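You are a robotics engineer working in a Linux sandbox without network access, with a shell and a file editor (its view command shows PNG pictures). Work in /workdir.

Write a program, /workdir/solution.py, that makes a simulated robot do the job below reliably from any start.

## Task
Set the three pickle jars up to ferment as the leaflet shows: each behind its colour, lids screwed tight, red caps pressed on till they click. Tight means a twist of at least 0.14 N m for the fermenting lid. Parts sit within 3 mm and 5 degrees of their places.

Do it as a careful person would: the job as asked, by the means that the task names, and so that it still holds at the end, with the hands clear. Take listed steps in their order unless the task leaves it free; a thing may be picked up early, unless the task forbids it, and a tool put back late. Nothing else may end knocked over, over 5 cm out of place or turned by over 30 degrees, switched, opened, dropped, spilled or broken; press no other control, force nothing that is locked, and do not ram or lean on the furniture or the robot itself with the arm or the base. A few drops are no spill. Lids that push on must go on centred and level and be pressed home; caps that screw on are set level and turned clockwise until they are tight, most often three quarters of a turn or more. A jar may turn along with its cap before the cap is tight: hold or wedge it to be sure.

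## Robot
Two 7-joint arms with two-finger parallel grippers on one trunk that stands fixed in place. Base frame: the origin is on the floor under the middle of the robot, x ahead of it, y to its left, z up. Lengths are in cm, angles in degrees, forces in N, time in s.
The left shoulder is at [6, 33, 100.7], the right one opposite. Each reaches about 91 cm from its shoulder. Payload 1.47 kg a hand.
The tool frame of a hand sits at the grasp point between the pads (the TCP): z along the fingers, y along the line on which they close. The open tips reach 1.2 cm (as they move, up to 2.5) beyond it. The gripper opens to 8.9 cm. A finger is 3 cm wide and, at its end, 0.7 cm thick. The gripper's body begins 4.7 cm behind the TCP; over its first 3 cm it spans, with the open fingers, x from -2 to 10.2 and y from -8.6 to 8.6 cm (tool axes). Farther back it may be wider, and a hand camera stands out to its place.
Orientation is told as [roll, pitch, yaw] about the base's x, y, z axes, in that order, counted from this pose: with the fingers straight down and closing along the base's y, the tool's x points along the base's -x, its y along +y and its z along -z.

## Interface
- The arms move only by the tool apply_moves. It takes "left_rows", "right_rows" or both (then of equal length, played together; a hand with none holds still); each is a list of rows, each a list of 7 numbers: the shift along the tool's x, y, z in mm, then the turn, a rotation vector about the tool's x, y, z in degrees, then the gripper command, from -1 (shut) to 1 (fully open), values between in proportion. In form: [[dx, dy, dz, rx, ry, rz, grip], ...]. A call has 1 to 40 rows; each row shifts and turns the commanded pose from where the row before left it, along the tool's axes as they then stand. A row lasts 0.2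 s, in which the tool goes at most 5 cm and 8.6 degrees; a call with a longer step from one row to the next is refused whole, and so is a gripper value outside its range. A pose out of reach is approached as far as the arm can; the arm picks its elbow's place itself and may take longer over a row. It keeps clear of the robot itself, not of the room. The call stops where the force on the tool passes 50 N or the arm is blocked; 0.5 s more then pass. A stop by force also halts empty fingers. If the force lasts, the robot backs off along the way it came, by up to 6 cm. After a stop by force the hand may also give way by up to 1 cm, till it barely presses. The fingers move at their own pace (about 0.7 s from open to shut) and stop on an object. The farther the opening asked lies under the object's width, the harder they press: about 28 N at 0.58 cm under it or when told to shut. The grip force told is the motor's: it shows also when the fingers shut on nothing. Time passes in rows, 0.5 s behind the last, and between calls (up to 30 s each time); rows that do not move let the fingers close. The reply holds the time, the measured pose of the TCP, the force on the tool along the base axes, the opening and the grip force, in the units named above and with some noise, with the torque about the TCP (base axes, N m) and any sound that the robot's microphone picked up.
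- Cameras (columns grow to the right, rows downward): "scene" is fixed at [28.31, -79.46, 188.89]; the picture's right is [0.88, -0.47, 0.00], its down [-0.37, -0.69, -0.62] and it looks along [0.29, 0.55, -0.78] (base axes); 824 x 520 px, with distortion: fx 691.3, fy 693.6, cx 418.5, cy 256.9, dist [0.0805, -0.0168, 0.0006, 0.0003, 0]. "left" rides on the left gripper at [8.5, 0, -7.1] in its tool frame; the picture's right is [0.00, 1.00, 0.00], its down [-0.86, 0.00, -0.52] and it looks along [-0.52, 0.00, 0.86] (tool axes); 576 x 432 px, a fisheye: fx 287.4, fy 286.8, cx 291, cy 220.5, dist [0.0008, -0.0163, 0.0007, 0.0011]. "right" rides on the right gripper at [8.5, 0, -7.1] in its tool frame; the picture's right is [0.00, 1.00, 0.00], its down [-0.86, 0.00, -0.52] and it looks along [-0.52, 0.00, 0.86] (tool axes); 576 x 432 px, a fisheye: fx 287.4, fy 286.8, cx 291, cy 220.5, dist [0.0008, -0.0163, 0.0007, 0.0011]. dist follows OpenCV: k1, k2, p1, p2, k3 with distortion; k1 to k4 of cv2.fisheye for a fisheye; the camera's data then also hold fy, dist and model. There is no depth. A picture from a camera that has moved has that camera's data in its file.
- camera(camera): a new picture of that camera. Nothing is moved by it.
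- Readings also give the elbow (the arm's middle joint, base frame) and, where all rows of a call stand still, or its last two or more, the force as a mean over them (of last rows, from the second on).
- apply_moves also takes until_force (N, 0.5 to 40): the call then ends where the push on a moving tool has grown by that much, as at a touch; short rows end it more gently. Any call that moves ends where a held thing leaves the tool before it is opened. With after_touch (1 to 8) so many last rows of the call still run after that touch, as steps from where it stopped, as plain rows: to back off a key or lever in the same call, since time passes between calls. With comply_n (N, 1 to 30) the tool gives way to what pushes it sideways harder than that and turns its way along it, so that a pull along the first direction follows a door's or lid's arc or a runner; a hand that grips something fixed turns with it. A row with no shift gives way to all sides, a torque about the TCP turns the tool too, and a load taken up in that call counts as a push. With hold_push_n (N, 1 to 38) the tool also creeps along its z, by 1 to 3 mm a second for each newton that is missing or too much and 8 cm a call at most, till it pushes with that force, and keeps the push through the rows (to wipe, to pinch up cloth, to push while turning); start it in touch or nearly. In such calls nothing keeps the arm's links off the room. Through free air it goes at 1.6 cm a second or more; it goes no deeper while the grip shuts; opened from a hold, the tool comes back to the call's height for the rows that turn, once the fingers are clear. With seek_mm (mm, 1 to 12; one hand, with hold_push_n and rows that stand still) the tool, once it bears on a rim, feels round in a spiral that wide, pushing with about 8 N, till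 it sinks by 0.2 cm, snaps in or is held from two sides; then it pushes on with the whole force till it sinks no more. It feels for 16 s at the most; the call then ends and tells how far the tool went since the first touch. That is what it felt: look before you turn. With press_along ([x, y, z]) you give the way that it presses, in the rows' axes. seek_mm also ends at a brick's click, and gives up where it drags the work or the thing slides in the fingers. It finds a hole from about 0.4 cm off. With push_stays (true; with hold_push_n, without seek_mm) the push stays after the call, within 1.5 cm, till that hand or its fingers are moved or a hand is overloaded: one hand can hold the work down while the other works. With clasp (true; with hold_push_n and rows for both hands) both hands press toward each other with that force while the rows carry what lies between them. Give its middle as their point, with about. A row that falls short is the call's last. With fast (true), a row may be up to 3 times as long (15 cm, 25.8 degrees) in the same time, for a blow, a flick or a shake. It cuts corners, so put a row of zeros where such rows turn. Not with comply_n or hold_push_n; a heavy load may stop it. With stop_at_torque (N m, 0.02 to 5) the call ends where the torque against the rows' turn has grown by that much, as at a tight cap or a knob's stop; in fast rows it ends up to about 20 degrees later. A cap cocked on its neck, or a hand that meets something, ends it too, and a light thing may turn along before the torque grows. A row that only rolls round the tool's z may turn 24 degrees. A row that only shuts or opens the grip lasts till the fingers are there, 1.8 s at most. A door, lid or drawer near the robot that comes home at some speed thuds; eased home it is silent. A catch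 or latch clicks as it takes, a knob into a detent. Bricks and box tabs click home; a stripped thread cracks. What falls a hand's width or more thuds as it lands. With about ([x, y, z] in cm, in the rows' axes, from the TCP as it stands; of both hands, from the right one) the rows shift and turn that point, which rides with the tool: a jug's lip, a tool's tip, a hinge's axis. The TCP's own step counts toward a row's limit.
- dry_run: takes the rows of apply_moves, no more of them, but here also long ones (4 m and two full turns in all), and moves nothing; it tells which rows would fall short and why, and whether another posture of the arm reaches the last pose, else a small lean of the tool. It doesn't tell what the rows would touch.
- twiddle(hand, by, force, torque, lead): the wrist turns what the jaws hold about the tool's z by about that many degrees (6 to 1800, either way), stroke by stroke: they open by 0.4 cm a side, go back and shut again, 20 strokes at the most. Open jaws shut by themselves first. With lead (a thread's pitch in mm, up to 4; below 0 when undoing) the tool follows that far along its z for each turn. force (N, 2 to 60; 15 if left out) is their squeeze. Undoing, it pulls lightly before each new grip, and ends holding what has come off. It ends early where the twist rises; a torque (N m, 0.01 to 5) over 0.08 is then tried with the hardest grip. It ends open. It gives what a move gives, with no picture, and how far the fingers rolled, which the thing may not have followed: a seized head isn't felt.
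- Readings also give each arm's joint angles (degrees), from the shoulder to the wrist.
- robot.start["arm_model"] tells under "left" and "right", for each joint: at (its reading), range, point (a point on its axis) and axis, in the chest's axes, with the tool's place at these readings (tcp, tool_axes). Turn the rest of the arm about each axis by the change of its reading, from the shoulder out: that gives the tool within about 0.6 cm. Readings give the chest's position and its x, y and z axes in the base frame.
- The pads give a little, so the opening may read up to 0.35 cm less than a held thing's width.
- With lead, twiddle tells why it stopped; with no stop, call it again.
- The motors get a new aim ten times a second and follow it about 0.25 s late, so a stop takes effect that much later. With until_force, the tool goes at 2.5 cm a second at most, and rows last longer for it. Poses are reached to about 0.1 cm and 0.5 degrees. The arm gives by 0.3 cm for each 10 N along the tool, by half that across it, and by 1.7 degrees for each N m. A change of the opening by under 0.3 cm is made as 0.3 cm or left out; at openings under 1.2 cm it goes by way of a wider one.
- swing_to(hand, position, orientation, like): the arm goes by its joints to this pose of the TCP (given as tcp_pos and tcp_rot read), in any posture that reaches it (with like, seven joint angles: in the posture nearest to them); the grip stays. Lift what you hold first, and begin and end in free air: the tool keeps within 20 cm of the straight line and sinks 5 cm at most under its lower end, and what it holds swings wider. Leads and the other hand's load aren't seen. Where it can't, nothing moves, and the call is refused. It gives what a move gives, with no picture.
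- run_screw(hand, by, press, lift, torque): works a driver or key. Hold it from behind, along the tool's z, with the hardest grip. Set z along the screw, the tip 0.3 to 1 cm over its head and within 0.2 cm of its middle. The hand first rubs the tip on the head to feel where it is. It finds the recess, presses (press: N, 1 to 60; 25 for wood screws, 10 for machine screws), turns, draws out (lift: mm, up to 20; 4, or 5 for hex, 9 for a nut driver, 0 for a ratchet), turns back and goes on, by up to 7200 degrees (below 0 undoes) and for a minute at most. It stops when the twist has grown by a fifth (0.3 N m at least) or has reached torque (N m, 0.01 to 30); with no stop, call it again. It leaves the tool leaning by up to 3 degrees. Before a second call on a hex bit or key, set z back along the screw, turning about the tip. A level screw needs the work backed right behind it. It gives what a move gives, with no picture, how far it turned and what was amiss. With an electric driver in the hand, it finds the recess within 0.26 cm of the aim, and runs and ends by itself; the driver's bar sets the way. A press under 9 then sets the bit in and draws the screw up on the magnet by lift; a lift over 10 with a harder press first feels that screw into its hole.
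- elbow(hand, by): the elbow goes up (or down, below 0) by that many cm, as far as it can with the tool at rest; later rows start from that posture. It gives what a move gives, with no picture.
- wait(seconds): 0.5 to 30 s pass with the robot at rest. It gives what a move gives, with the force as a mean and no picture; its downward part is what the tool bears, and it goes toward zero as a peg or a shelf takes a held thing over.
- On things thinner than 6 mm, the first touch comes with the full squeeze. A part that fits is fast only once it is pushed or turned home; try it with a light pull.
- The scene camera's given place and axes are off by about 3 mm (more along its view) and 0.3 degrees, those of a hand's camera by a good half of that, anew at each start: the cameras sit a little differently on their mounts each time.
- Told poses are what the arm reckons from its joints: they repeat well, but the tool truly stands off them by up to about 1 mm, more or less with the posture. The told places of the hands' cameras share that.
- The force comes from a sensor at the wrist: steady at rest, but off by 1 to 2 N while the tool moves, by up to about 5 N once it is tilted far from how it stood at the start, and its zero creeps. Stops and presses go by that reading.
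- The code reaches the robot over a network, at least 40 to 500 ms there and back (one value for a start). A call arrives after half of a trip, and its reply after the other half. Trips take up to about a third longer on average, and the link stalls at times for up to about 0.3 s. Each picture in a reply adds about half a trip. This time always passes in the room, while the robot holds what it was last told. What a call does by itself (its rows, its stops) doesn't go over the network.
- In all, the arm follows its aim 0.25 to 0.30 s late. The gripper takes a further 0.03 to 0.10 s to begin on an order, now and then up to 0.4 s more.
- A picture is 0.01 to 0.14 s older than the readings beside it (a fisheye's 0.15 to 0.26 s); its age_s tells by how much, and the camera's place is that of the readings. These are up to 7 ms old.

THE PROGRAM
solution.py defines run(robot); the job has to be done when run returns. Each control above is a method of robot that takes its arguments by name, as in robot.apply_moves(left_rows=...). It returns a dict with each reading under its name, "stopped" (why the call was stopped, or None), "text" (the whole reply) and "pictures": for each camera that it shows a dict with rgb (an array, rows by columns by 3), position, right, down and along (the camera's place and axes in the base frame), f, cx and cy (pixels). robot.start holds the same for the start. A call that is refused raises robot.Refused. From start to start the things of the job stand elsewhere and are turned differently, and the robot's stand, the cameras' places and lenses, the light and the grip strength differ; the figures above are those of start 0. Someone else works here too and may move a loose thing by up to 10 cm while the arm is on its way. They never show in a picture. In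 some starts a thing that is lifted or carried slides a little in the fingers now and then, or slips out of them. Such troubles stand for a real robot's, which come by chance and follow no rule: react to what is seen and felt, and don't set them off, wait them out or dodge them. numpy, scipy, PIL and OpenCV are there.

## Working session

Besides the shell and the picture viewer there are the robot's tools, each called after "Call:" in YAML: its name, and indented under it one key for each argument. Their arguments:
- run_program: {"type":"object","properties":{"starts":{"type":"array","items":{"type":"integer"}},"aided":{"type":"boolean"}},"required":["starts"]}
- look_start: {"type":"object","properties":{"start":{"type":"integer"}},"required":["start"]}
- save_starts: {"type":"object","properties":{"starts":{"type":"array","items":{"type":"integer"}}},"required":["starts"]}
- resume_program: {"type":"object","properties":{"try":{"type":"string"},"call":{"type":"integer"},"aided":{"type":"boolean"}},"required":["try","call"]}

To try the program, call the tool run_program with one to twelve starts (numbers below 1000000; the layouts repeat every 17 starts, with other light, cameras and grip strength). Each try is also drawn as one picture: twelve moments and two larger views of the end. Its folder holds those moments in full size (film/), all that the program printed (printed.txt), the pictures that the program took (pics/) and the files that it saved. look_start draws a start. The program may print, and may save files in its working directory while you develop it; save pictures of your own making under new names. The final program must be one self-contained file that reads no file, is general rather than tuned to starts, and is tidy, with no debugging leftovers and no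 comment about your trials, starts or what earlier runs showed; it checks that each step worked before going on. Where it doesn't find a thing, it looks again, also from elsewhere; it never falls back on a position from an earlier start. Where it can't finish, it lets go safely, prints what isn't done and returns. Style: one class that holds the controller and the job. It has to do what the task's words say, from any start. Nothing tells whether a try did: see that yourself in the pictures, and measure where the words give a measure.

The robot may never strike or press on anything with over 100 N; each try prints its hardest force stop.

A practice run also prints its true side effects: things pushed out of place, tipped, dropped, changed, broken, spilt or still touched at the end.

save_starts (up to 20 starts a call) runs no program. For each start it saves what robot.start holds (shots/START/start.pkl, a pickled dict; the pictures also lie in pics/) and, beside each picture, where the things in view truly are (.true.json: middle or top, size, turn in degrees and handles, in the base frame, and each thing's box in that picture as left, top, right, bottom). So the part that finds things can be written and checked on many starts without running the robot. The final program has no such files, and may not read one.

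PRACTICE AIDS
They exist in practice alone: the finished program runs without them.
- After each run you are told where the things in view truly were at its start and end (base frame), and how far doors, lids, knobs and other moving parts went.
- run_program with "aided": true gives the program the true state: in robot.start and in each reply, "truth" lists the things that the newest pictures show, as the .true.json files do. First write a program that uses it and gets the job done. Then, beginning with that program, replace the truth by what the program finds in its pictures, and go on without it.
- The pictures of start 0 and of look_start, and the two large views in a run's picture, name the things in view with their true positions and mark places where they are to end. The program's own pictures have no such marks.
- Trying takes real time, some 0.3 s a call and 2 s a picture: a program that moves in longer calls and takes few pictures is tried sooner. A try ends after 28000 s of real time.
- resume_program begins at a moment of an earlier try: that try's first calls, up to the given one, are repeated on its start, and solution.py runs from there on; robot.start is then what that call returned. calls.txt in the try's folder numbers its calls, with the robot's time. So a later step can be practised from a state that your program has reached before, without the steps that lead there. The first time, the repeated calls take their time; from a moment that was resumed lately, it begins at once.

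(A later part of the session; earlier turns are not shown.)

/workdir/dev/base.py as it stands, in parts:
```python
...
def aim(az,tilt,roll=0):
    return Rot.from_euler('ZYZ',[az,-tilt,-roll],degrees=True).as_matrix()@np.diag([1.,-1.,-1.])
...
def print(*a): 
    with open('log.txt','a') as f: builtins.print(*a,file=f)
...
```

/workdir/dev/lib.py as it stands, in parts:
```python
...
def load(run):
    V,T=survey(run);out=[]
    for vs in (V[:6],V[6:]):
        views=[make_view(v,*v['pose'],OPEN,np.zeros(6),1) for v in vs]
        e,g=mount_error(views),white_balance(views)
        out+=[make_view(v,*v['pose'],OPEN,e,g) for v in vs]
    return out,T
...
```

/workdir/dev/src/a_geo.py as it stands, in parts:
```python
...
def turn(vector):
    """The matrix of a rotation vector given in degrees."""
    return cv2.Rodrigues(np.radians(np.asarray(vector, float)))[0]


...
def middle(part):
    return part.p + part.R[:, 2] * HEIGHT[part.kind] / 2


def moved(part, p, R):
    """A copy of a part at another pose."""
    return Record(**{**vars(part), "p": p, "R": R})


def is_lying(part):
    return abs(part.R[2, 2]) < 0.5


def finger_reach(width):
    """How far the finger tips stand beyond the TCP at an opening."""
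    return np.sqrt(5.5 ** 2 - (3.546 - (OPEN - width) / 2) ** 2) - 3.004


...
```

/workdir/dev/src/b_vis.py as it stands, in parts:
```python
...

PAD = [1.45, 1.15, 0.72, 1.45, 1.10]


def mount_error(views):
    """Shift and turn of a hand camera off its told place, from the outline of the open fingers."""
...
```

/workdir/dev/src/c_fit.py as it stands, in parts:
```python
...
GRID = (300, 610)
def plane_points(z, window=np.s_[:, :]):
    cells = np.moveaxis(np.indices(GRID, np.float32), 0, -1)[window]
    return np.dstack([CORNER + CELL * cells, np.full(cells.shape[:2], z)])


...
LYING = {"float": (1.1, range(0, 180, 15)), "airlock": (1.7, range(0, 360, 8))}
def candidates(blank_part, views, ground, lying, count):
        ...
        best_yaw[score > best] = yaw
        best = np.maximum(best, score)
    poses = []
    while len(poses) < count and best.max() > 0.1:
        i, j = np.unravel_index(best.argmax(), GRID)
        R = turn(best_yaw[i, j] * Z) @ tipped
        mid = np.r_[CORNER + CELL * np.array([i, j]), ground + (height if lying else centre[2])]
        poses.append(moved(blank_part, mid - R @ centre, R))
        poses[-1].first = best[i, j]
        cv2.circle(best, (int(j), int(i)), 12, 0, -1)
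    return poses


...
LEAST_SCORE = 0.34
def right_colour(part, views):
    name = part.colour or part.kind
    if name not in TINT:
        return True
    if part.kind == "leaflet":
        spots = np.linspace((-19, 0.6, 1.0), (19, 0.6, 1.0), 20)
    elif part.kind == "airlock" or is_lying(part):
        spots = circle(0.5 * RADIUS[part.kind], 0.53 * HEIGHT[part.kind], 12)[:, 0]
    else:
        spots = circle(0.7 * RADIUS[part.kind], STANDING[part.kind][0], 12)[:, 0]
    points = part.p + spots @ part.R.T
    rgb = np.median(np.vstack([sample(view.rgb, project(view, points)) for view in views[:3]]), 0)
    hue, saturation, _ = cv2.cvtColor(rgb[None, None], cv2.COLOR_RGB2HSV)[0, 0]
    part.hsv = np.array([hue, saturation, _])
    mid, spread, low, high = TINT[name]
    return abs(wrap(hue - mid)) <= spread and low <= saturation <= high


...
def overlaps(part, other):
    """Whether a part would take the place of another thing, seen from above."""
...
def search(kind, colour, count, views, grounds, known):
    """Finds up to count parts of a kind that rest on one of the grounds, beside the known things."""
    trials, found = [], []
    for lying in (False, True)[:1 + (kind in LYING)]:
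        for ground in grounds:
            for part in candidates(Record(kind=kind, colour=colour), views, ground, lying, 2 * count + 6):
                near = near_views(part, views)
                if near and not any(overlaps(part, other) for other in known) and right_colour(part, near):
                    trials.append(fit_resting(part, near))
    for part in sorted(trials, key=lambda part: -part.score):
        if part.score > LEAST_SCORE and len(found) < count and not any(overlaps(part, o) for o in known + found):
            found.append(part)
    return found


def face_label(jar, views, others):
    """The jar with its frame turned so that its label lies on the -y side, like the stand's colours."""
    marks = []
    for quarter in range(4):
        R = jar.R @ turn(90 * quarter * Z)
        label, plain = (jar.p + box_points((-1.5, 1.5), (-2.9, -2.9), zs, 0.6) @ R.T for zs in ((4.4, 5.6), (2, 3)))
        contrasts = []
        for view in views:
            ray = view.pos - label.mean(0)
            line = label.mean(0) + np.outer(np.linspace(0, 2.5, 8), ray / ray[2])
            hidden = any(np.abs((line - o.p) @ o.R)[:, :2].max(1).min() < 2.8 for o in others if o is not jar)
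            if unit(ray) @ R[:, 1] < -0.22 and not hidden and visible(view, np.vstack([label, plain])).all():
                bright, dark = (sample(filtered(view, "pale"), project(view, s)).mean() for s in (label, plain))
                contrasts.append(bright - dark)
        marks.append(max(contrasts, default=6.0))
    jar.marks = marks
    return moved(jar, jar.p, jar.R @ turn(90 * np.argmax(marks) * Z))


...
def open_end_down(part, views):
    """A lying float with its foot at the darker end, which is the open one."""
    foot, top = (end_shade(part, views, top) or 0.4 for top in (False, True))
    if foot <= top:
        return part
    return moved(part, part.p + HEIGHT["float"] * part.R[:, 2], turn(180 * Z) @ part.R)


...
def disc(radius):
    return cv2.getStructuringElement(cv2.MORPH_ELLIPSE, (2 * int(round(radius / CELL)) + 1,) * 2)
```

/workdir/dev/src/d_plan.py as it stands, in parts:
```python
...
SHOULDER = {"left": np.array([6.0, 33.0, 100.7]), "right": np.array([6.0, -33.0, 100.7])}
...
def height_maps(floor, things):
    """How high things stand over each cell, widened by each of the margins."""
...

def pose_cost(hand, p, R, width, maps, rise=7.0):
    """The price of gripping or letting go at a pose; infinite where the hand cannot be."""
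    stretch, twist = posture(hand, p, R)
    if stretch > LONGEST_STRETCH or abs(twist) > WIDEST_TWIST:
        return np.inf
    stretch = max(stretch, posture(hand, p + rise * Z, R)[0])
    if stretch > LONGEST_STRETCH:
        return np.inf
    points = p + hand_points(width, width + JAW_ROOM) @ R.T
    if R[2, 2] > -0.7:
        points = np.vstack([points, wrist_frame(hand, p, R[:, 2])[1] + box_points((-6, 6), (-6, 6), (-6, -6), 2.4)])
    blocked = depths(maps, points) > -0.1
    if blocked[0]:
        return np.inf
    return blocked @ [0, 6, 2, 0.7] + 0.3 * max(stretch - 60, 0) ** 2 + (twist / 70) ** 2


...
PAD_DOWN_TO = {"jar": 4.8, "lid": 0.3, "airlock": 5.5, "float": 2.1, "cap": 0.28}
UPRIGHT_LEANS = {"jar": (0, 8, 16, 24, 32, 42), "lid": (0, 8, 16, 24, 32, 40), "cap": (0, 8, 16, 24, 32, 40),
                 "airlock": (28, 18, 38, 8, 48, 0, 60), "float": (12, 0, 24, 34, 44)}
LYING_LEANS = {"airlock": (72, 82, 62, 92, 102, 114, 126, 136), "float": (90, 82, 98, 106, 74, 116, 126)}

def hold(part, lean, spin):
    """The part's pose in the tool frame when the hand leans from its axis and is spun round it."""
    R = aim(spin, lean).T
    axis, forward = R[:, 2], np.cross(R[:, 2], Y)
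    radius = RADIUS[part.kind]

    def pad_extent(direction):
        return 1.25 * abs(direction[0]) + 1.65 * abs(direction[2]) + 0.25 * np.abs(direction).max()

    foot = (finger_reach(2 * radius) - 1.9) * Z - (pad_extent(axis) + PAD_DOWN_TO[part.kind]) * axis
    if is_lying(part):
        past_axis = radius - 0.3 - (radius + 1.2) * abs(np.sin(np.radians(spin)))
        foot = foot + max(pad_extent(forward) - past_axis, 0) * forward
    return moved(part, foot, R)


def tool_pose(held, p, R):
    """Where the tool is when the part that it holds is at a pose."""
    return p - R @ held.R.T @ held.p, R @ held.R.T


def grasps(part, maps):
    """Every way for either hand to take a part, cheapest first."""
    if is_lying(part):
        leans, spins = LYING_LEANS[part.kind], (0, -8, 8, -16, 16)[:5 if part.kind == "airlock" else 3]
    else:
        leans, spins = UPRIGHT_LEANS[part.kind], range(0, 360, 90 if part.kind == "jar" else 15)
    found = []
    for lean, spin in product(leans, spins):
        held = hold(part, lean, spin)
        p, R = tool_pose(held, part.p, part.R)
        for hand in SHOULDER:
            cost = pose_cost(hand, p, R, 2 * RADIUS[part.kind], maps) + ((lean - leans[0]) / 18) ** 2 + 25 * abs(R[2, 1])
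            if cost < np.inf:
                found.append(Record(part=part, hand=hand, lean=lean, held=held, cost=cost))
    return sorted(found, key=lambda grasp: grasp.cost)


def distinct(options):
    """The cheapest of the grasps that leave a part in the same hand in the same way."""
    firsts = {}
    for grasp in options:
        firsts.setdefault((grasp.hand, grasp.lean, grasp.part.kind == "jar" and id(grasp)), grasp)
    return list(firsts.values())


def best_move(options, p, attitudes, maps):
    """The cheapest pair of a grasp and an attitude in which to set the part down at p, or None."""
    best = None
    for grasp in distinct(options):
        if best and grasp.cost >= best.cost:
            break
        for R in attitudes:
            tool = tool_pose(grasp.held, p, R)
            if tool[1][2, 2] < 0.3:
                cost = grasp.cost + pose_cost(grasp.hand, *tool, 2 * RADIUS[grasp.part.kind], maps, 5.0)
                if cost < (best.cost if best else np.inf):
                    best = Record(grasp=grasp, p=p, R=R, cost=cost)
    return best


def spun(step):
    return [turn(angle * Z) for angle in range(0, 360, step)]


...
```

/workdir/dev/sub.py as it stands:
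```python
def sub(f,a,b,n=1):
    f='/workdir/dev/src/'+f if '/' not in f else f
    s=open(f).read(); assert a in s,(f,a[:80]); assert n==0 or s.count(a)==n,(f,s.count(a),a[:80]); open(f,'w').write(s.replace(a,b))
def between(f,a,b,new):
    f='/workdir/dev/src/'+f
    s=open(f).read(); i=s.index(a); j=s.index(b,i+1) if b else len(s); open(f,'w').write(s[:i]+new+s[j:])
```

```bash
cd /workdir && python3 - <<'E'
import sys; sys.path.insert(0,'dev')
from sub import *
sub('b_vis.py','''PAD = [1.45, 1.15, 0.72, 1.45, 1.10]


''','')
for i,v in enumerate((1.46,1.12,0.72,1.45,1.12)): sub('b_vis.py',f'PAD[{i}]',str(v),0)
sub('c_fit.py','''        if part.score > LEAST_SCORE and len(found) < count and not any(overlaps(part, o) for o in known + found):
''','''        clear = part.score > LEAST_SCORE * (0.65 if kind == "mat" else 1)
        if clear and len(found) < count and not any(overlaps(part, other) for other in known + found):
''')
sub('c_fit.py','''        poses[-1].first = best[i, j]
''','')
sub('c_fit.py','''    part.hsv = np.array([hue, saturation, _])
''','')
sub('c_fit.py','''    jar.marks = marks
    return moved(jar, jar.p, jar.R @ turn(90 * np.argmax(marks) * Z))''','''    jar = moved(jar, jar.p, jar.R @ turn(90 * np.argmax(marks) * Z))
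    jar.sure = max(marks) > 10
    return jar''')
sub('c_fit.py','''    if foot <= top:
        return part
    return moved(part, part.p + HEIGHT["float"] * part.R[:, 2], turn(180 * Z) @ part.R)''','''    if foot > top:
        part = moved(part, part.p + HEIGHT["float"] * part.R[:, 2], turn(180 * Z) @ part.R)
    part.sure = min(foot, top) < 0.1
    return part''')
between('d_plan.py','def hold(','def tool_pose','''def hold(part, lean, spin, higher=0.0, flip=0):
    """The part's pose in the tool frame when the hand leans from its axis and is spun round it."""
    R = aim(spin, lean).T
    axis, forward = R[:, 2], np.cross(R[:, 2], Y)
    radius = RADIUS[part.kind]

    def pad_extent(direction):
        return 1.25 * abs(direction[0]) + 1.65 * abs(direction[2]) + 0.25 * np.abs(direction).max()

    foot = (finger_reach(2 * radius) - 1.9) * Z - (pad_extent(axis) + PAD_DOWN_TO[part.kind] + higher) * axis
    if is_lying(part):
        past_axis = radius - 0.3 - (radius + 1.2) * abs(np.sin(np.radians(spin)))
        foot = foot + max(pad_extent(forward) - past_axis, 0) * forward
    return moved(part, turn(flip * Z) @ foot, turn(flip * Z) @ R)


''')
between('d_plan.py','def grasps(','def best_move','''def grasps(part, maps):
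    """Every way for either hand to take a part, cheapest first."""
    long = part.kind == "airlock"
    if is_lying(part):
        leans = LYING_LEANS[part.kind]
        ways = product(leans, (0, -8, 8, -16, 16) if long else (0, -7, 7), (0, -1.6, 1.6) if long else (0,), (0, 180))
    else:
        leans = UPRIGHT_LEANS[part.kind]
        ways = product(leans, range(0, 360, 90 if part.kind == "jar" else 15), (0, 1.6) if long else (0,), (0,))
    cheapest = {}
    for lean, spin, higher, flip in ways:
        held = hold(part, lean, spin, higher, flip)
        p, R = tool_pose(held, part.p, part.R)
        awkward = ((lean - leans[0]) / 18) ** 2 + 12 * abs(R[2, 1]) + 0.5 * abs(higher) + flip / 180
        for hand in SHOULDER:
            cost = awkward + pose_cost(hand, p, R, 2 * RADIUS[part.kind], maps)
            key = hand, lean, flip, spin * (part.kind == "jar")
            if cost < (cheapest[key].cost if key in cheapest else np.inf):
                cheapest[key] = Record(part=part, hand=hand, lean=lean, held=held, cost=cost)
    return sorted(cheapest.values(), key=lambda grasp: grasp.cost)


''')
sub('d_plan.py','in distinct(options)','in options')
sub('d_plan.py','rise=7.0','rise=5.0')
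sub('d_plan.py','maps, 5.0)','maps)')
sub('d_plan.py','''            if tool[1][2, 2] < 0.3:
''','''            if tool[1][2, 2] < 0.3 and tool[1][2, 0] > -0.6:
''')
E
cat > dev/src/e_next.py <<'E'

# ---------------------------------------------------------------- choosing the next move

ORDER = ("jar", "lid", "airlock", "float", "cap")
# Heights of a part's foot over the stand's: at its first touch, when it is let go, and in the end.
TOUCH = {"jar": 3.4, "lid": 11.0, "airlock": 12.3, "float": 19.9, "cap": 19.9}
RELEASE = {"jar": 1.0, "lid": 10.0, "airlock": 10.5, "float": 18.1, "cap": 18.7}
SEAT = {"jar": 1.0, "lid": 9.6, "airlock": 10.5, "float": 15.0, "cap": 18.7}


def seat(scene, colour, kind, heights=SEAT):
    """A part in its place over the pocket behind a colour."""
    local = [POCKET_PITCH * (COLOURS.index(colour) - 1), 1.4, heights[kind]]
    return Record(kind=kind, colour=colour if kind == "jar" else None,
                  p=scene.stand.p + scene.stand.R @ local, R=scene.stand.R)


def obstacles(scene, loose=None, built=None):
    """Height maps of the scene with these loose parts, and so many parts stacked at each colour."""
    stacks = [seat(scene, colour, kind) for colour, count in (built or scene.built).items() for kind in ORDER[:count]]
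    return height_maps(scene.floor, scene.fixed + [scene.stand] + stacks + (scene.loose if loose is None else loose))


def others(scene, *parts):
    return [other for other in scene.loose if all(other is not part for part in parts)]


def obstacles_at_its_turn(scene, part):
    rank = ORDER.index(part.kind)
    later = [other for other in scene.loose if ORDER.index(other.kind) > rank]
    return obstacles(scene, later, dict.fromkeys(COLOURS, rank + 1))


def open_colours(scene, part):
    return [colour for colour in COLOURS
            if scene.built[colour] <= ORDER.index(part.kind) and part.colour in (None, colour)]


def seat_maps(scene, part, colour):
    """What is in the hand's way at a seat; the stack under the part itself is not."""
    rank = ORDER.index(part.kind)
    built = {c: 0 if c == colour else max(scene.built[c], rank) for c in COLOURS}
    return obstacles(scene, [other for other in others(scene, part) if ORDER.index(other.kind) >= rank], built)


def move_to_seat(scene, options, colour, maps):
    if not options:
        return None
    goal = seat(scene, colour, options[0].part.kind, RELEASE)
    move = best_move(options, goal.p, [goal.R] if goal.kind == "jar" else spun(15), maps)
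    if move:
        move.colour = colour
    return move


def free_spots(scene, part, maps):
    """Level, empty places on the table or a mat, the handiest first."""
    room = 3.0 if part.kind in ("jar", "airlock") else 2.0
    top = cv2.dilate(maps[..., -1], disc(room))
    level = (top - cv2.erode(maps[..., 0], disc(room + 1)) < 0.1) & (top < scene.table + 1.5)
    things = np.array([thing.p for thing in scene.fixed + [scene.stand] if thing.kind != "leaflet"])
    low, high = things[:, :2].min(0) - [11, 10], things[:, :2].max(0) + [0, 10]
    spots = [np.r_[point[:2], z] for point, z, flat in
             zip(*(array[::10, ::10].reshape(-1, *array.shape[2:]) for array in (plane_points(0), top, level)))
             if flat and np.all(point[:2] > low) and np.all(point[:2] < high)]
    handy = np.array([60.0, (part.p[1] + scene.stand.p[1]) / 2])
    spread = []
    for spot in sorted(spots, key=lambda spot: np.linalg.norm(spot[:2] - handy)):
        if all(np.linalg.norm(spot - other) > 5 for other in spread):
            spread.append(spot)
    return spread


def move_aside(scene, part, options=None):
    """A move to a free place from which the part can be taken straight to its seat, or None."""
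    now, later = obstacles(scene, others(scene, part)), obstacles_at_its_turn(scene, part)
    options = options or grasps(part, now)
    seats = {colour: seat_maps(scene, part, colour) for colour in open_colours(scene, part)}
    rests = [(0 * Z, [R]) for R in spun(15)] if part.kind == "jar" else [(0 * Z, spun(15))]
    if part.kind in LYING:
        tipped = [R @ turn(90 * Y) for R in spun(30)]
        rests += [(RADIUS[part.kind] * Z - HEIGHT[part.kind] / 2 * R[:, 2], [R]) for R in tipped]
    moves = []
    for spot in free_spots(scene, part, now) if options else ():
        for offset, attitudes in rests:
            move = best_move(options, spot + offset, attitudes, now)
            if move:
                resting = moved(part, move.p, move.R)
                again = grasps(resting, later)
                onward = [move_to_seat(scene, again, colour, maps) for colour, maps in seats.items()]
                if any(onward):
                    wobbly = part.kind == "airlock" and not is_lying(resting)
                    move.cost += np.mean([step.cost if step else 15 for step in onward]) + 8 * wobbly
                    move.colour = None
                    moves.append(move)
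        if len(moves) >= 8:
            break
    return min(moves, key=lambda move: move.cost, default=None)


def lowest_cost(options):
    return options[0].cost if options else np.inf


def make_way(scene, part):
    """A move that takes a part, or else a neighbour that hems it in, to a better place."""
    move = move_aside(scene, part)
    neighbours = [o for o in others(scene, part) if np.linalg.norm(middle(o) - middle(part)) < 14]
    groups = [[o] for o in neighbours] + [list(pair) for pair in permutations(neighbours, 2)]
    for group in groups:
        if not move and grasps(part, obstacles(scene, others(scene, part, *group))):
            move = move_aside(scene, group[0])
    return move


def next_move(scene, kind):
    """The next move toward seating the parts of a kind, or None if there is none."""
    for part in scene.loose:
        if part.kind != kind and not hasattr(part, "settled"):
            part.settled = True
            late = lowest_cost(grasps(part, obstacles_at_its_turn(scene, part)))
            now = lowest_cost(grasps(part, obstacles(scene, others(scene, part)))) if late > 6 else late
            move = make_way(scene, part) if late == np.inf or late > now + 5 else None
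            if move:
                del part.settled
                return move
    parts = [part for part in scene.loose if part.kind == kind and open_colours(scene, part)]
    colours = [colour for colour in COLOURS if scene.built[colour] == ORDER.index(kind)]
    table = []
    for part in parts:
        options = grasps(part, obstacles(scene, others(scene, part)))
        table.append({colour: move_to_seat(scene, options, colour, seat_maps(scene, part, colour))
                      for colour in open_colours(scene, part)})
    table += [{}] * (len(colours) - len(table))
    plans = ([row.get(colour) for row, colour in zip(rows, colours)] for rows in permutations(table))
    plan = min(plans, key=lambda moves: sum(move.cost if move else 100 for move in moves))
    if any(plan):
        return min(filter(None, plan), key=lambda move: 2 * move.grasp.cost - move.cost
                   - 0.05 * np.linalg.norm(move.p - SHOULDER[move.grasp.hand]))
    return next(filter(None, (make_way(scene, part) for part in parts)), None)

E
cat > dev/t3.py <<'E'
import sys,time; sys.path.insert(0,'dev')
import lib; from lib import *
from multiprocessing import Pool
cv2.setNumThreads(1)
def simulate(sc):
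    o='';t0=time.time()
    for n in range(30):
        r=min(sc.built.values())
        if r==5: break
        m=next_move(sc,ORDER[r])
        if not m: o+=f' STUCK {ORDER[r]} {[np.round(middle(p)[:2]) for p in sc.loose if p.kind==ORDER[r]]}';break
        p=m.grasp.part;sc.loose=others(sc,p);g=m.grasp
        if m.colour: sc.built[m.colour]+=1;o+=f" {p.kind[0].upper()}{m.colour[0]}:{g.hand[0]}{g.lean}:{m.cost:.0f}"
        else:
            q=moved(p,m.p,m.R);q.settled=True;sc.loose.append(q);o+=f" <{p.kind}{np.round(middle(p)[:2])}{'SL'[int(is_lying(p))]}>{np.round(middle(q)[:2])}{'SL'[int(is_lying(q))]} {g.hand[0]}{g.lean}:{g.cost:.0f}/{m.cost:.0f}>"
    return o+' %.0fs'%(time.time()-t0)
def scene(s):
    if os.path.exists(f'dev/scene{s}.pkl'): return pickle.load(open(f'dev/scene{s}.pkl','rb'))
    K=pickle.load(open(f'runs/009_start{s}/found.pkl','rb'));st=[k for k in K if k.kind=='stand'][0]
    for k in K:
        if k.kind=='mat': k.p[2]=st.p[2]
    return Record(table=st.p[2],floor=np.full(GRID,st.p[2],np.float32),stand=st,fixed=[k for k in K if k.kind in('mat','rack','leaflet')],loose=[k for k in K if k.kind in RADIUS],built=dict.fromkeys(COLOURS,0))
def one(s): return f'{s}'+simulate(scene(s))
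if __name__=='__main__':
    for o in Pool(2).imap(one,sys.argv[1:] or range(12)): print(o)
E
export OMP_NUM_THREADS=1 OPENBLAS_NUM_THREADS=1; python3 dev/t3.py
```

```text
0 <float[80.  5.]S>[60.  8.]S l24:1/2> Jp:l8:3 Jg:l24:5 <jar[75. 40.]S>[70. 22.]S l8:0/6> Jo:l24:5 Lp:l8:1 Lo:l16:1 Lg:r24:2 Ao:r28:0 Ap:l28:0 Ag:r28:0 Fo:r24:0 Fp:l24:1 Fg:r98:2 Cg:r16:1 Co:r24:2 Cp:l24:2 7s
1 Jg:l8:3 Jp:l0:0 Jo:l8:5 Lp:l0:1 Lo:l0:1 Lg:l8:1 Ao:l28:0 <airlock[ 87. -21.]L>[58.  8.]L r126:15/18> Ag:r92:2 <airlock[ 71. -14.]L>[58. 14.]L r62:14/16> Ap:l72:2 Fp:l12:0 Fo:l24:0 Fg:r90:2 Cp:l8:1 Co:l8:1 Cg:r32:3 12s
2 <airlock[86.  5.]S>[56. 22.]S l48:2/10> Jp:l8:1 Jg:l24:3 Jo:l42:14 Lp:l0:0 Lo:l8:0 Lg:l16:1 Ag:l28:0 Ao:l28:0 <airlock[ 72. -27.]L>[66. -8.]L r136:20/22> Ap:r82:2 Fg:r34:2 Fp:l12:0 Fo:l24:1 Cg:l16:2 Cp:l0:1 Co:l8:1 9s
3 Jp:l8:3 Jo:l8:4 Jg:l24:5 Lo:l8:1 Lp:l8:1 Lg:l16:1 Ao:r38:0 Ap:l28:0 Ag:r92:2 Fo:r24:1 Fp:l12:0 Fg:r24:2 Cp:l16:1 Cg:r16:1 Co:r24:4 5s
4 <airlock[79. -1.]S>[ 70. -38.]S r38:0/8> Jp:l16:4 Jo:l24:7 Jg:l42:14 Lp:l8:1 Lo:l16:2 Lg:l24:3 Ao:r28:0 Ap:r28:0 Ag:r38:0 Fp:r24:1 Fg:r12:0 Fo:r24:0 Cg:r8:1 Co:r16:1 Cp:r24:3 5s
5 Jp:l16:4 <jar[71. 47.]S>[58. 18.]S l0:0/5> Jo:l24:4 <jar[73. 35.]S>[58. 18.]S l0:1/9> Jg:r32:8 Lp:l8:1 Lo:l16:1 Lg:l24:2 Ag:r28:0 Ao:r38:1 Ap:l28:0 Fg:r24:1 Fo:l24:0 Fp:l24:0 Cg:r24:2 Cp:l16:2 Co:r32:4 6s
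6 Jg:l8:3 Jp:l8:0 Jo:l16:8 Lo:l0:1 Lg:l8:0 Lp:l0:1 Ag:r28:0 Ao:l28:0 <airlock[86. -8.]L>[ 70. -20.]L r136:17/24> Ap:r72:5 Fo:r34:3 Fg:r24:1 Fp:l24:0 Cp:l8:1 Co:l8:1 Cg:l16:1 6s
7 Jg:l0:4 Jo:l16:5 Jp:l0:2 Lp:l0:0 Lo:l0:0 Lg:l8:0 Ap:l28:0 Ag:r82:7 Ao:r92:6 Fg:r24:0 Fp:l12:0 Fo:r34:2 Cp:l8:0 Co:l16:1 Cg:r24:2 5s
8 Jp:l8:1 Jo:l0:7 <jar[75. 43.]S>[58. 16.]S l8:0/3> Jg:l16:3 Lp:l0:0 Lo:l8:1 Lg:l16:1 Ag:r28:0 Ao:l28:0 <airlock[ 88. -24.]L>[58.  2.]L r126:15/17> Ap:r82:1 Fg:r24:1 Fp:l12:0 Fo:r44:3 Cp:l8:1 Co:l16:1 Cg:r24:6 7s
9 Jp:l16:2 Jo:l0:4 Jg:l16:4 Lp:l0:0 Lo:l8:0 Lg:l16:1 Ao:r28:0 Ap:r38:0 Ag:r28:0 Fp:l12:0 Fg:r24:0 <float[ 82. -28.]L>[56. -6.]L r116:2/4> Fo:r82:1 Cg:r16:1 Co:l16:2 Cp:l24:2 5s
10 Jp:l8:5 Jg:l24:5 Jo:l16:8 Lp:l8:1 Lo:l16:1 Lg:l24:2 Ao:r28:0 Ag:r28:2 Ap:r48:5 Fp:l12:0 Fo:l24:0 Fg:r24:0 Cp:l16:1 Cg:r16:2 Co:r24:2 5s
11 Jp:l0:1 Jo:l0:4 Jg:l16:4 Lp:l0:1 Lo:l8:0 Lg:l16:1 Ao:r38:0 Ag:r38:1 <airlock[ 85. -22.]L>[ 68. -28.]L r114:13/15> Ap:r82:1 Fg:r12:0 Fo:l12:0 Fp:l12:0 Cg:r16:1 Co:r24:4 Cp:l24:5 6s
```

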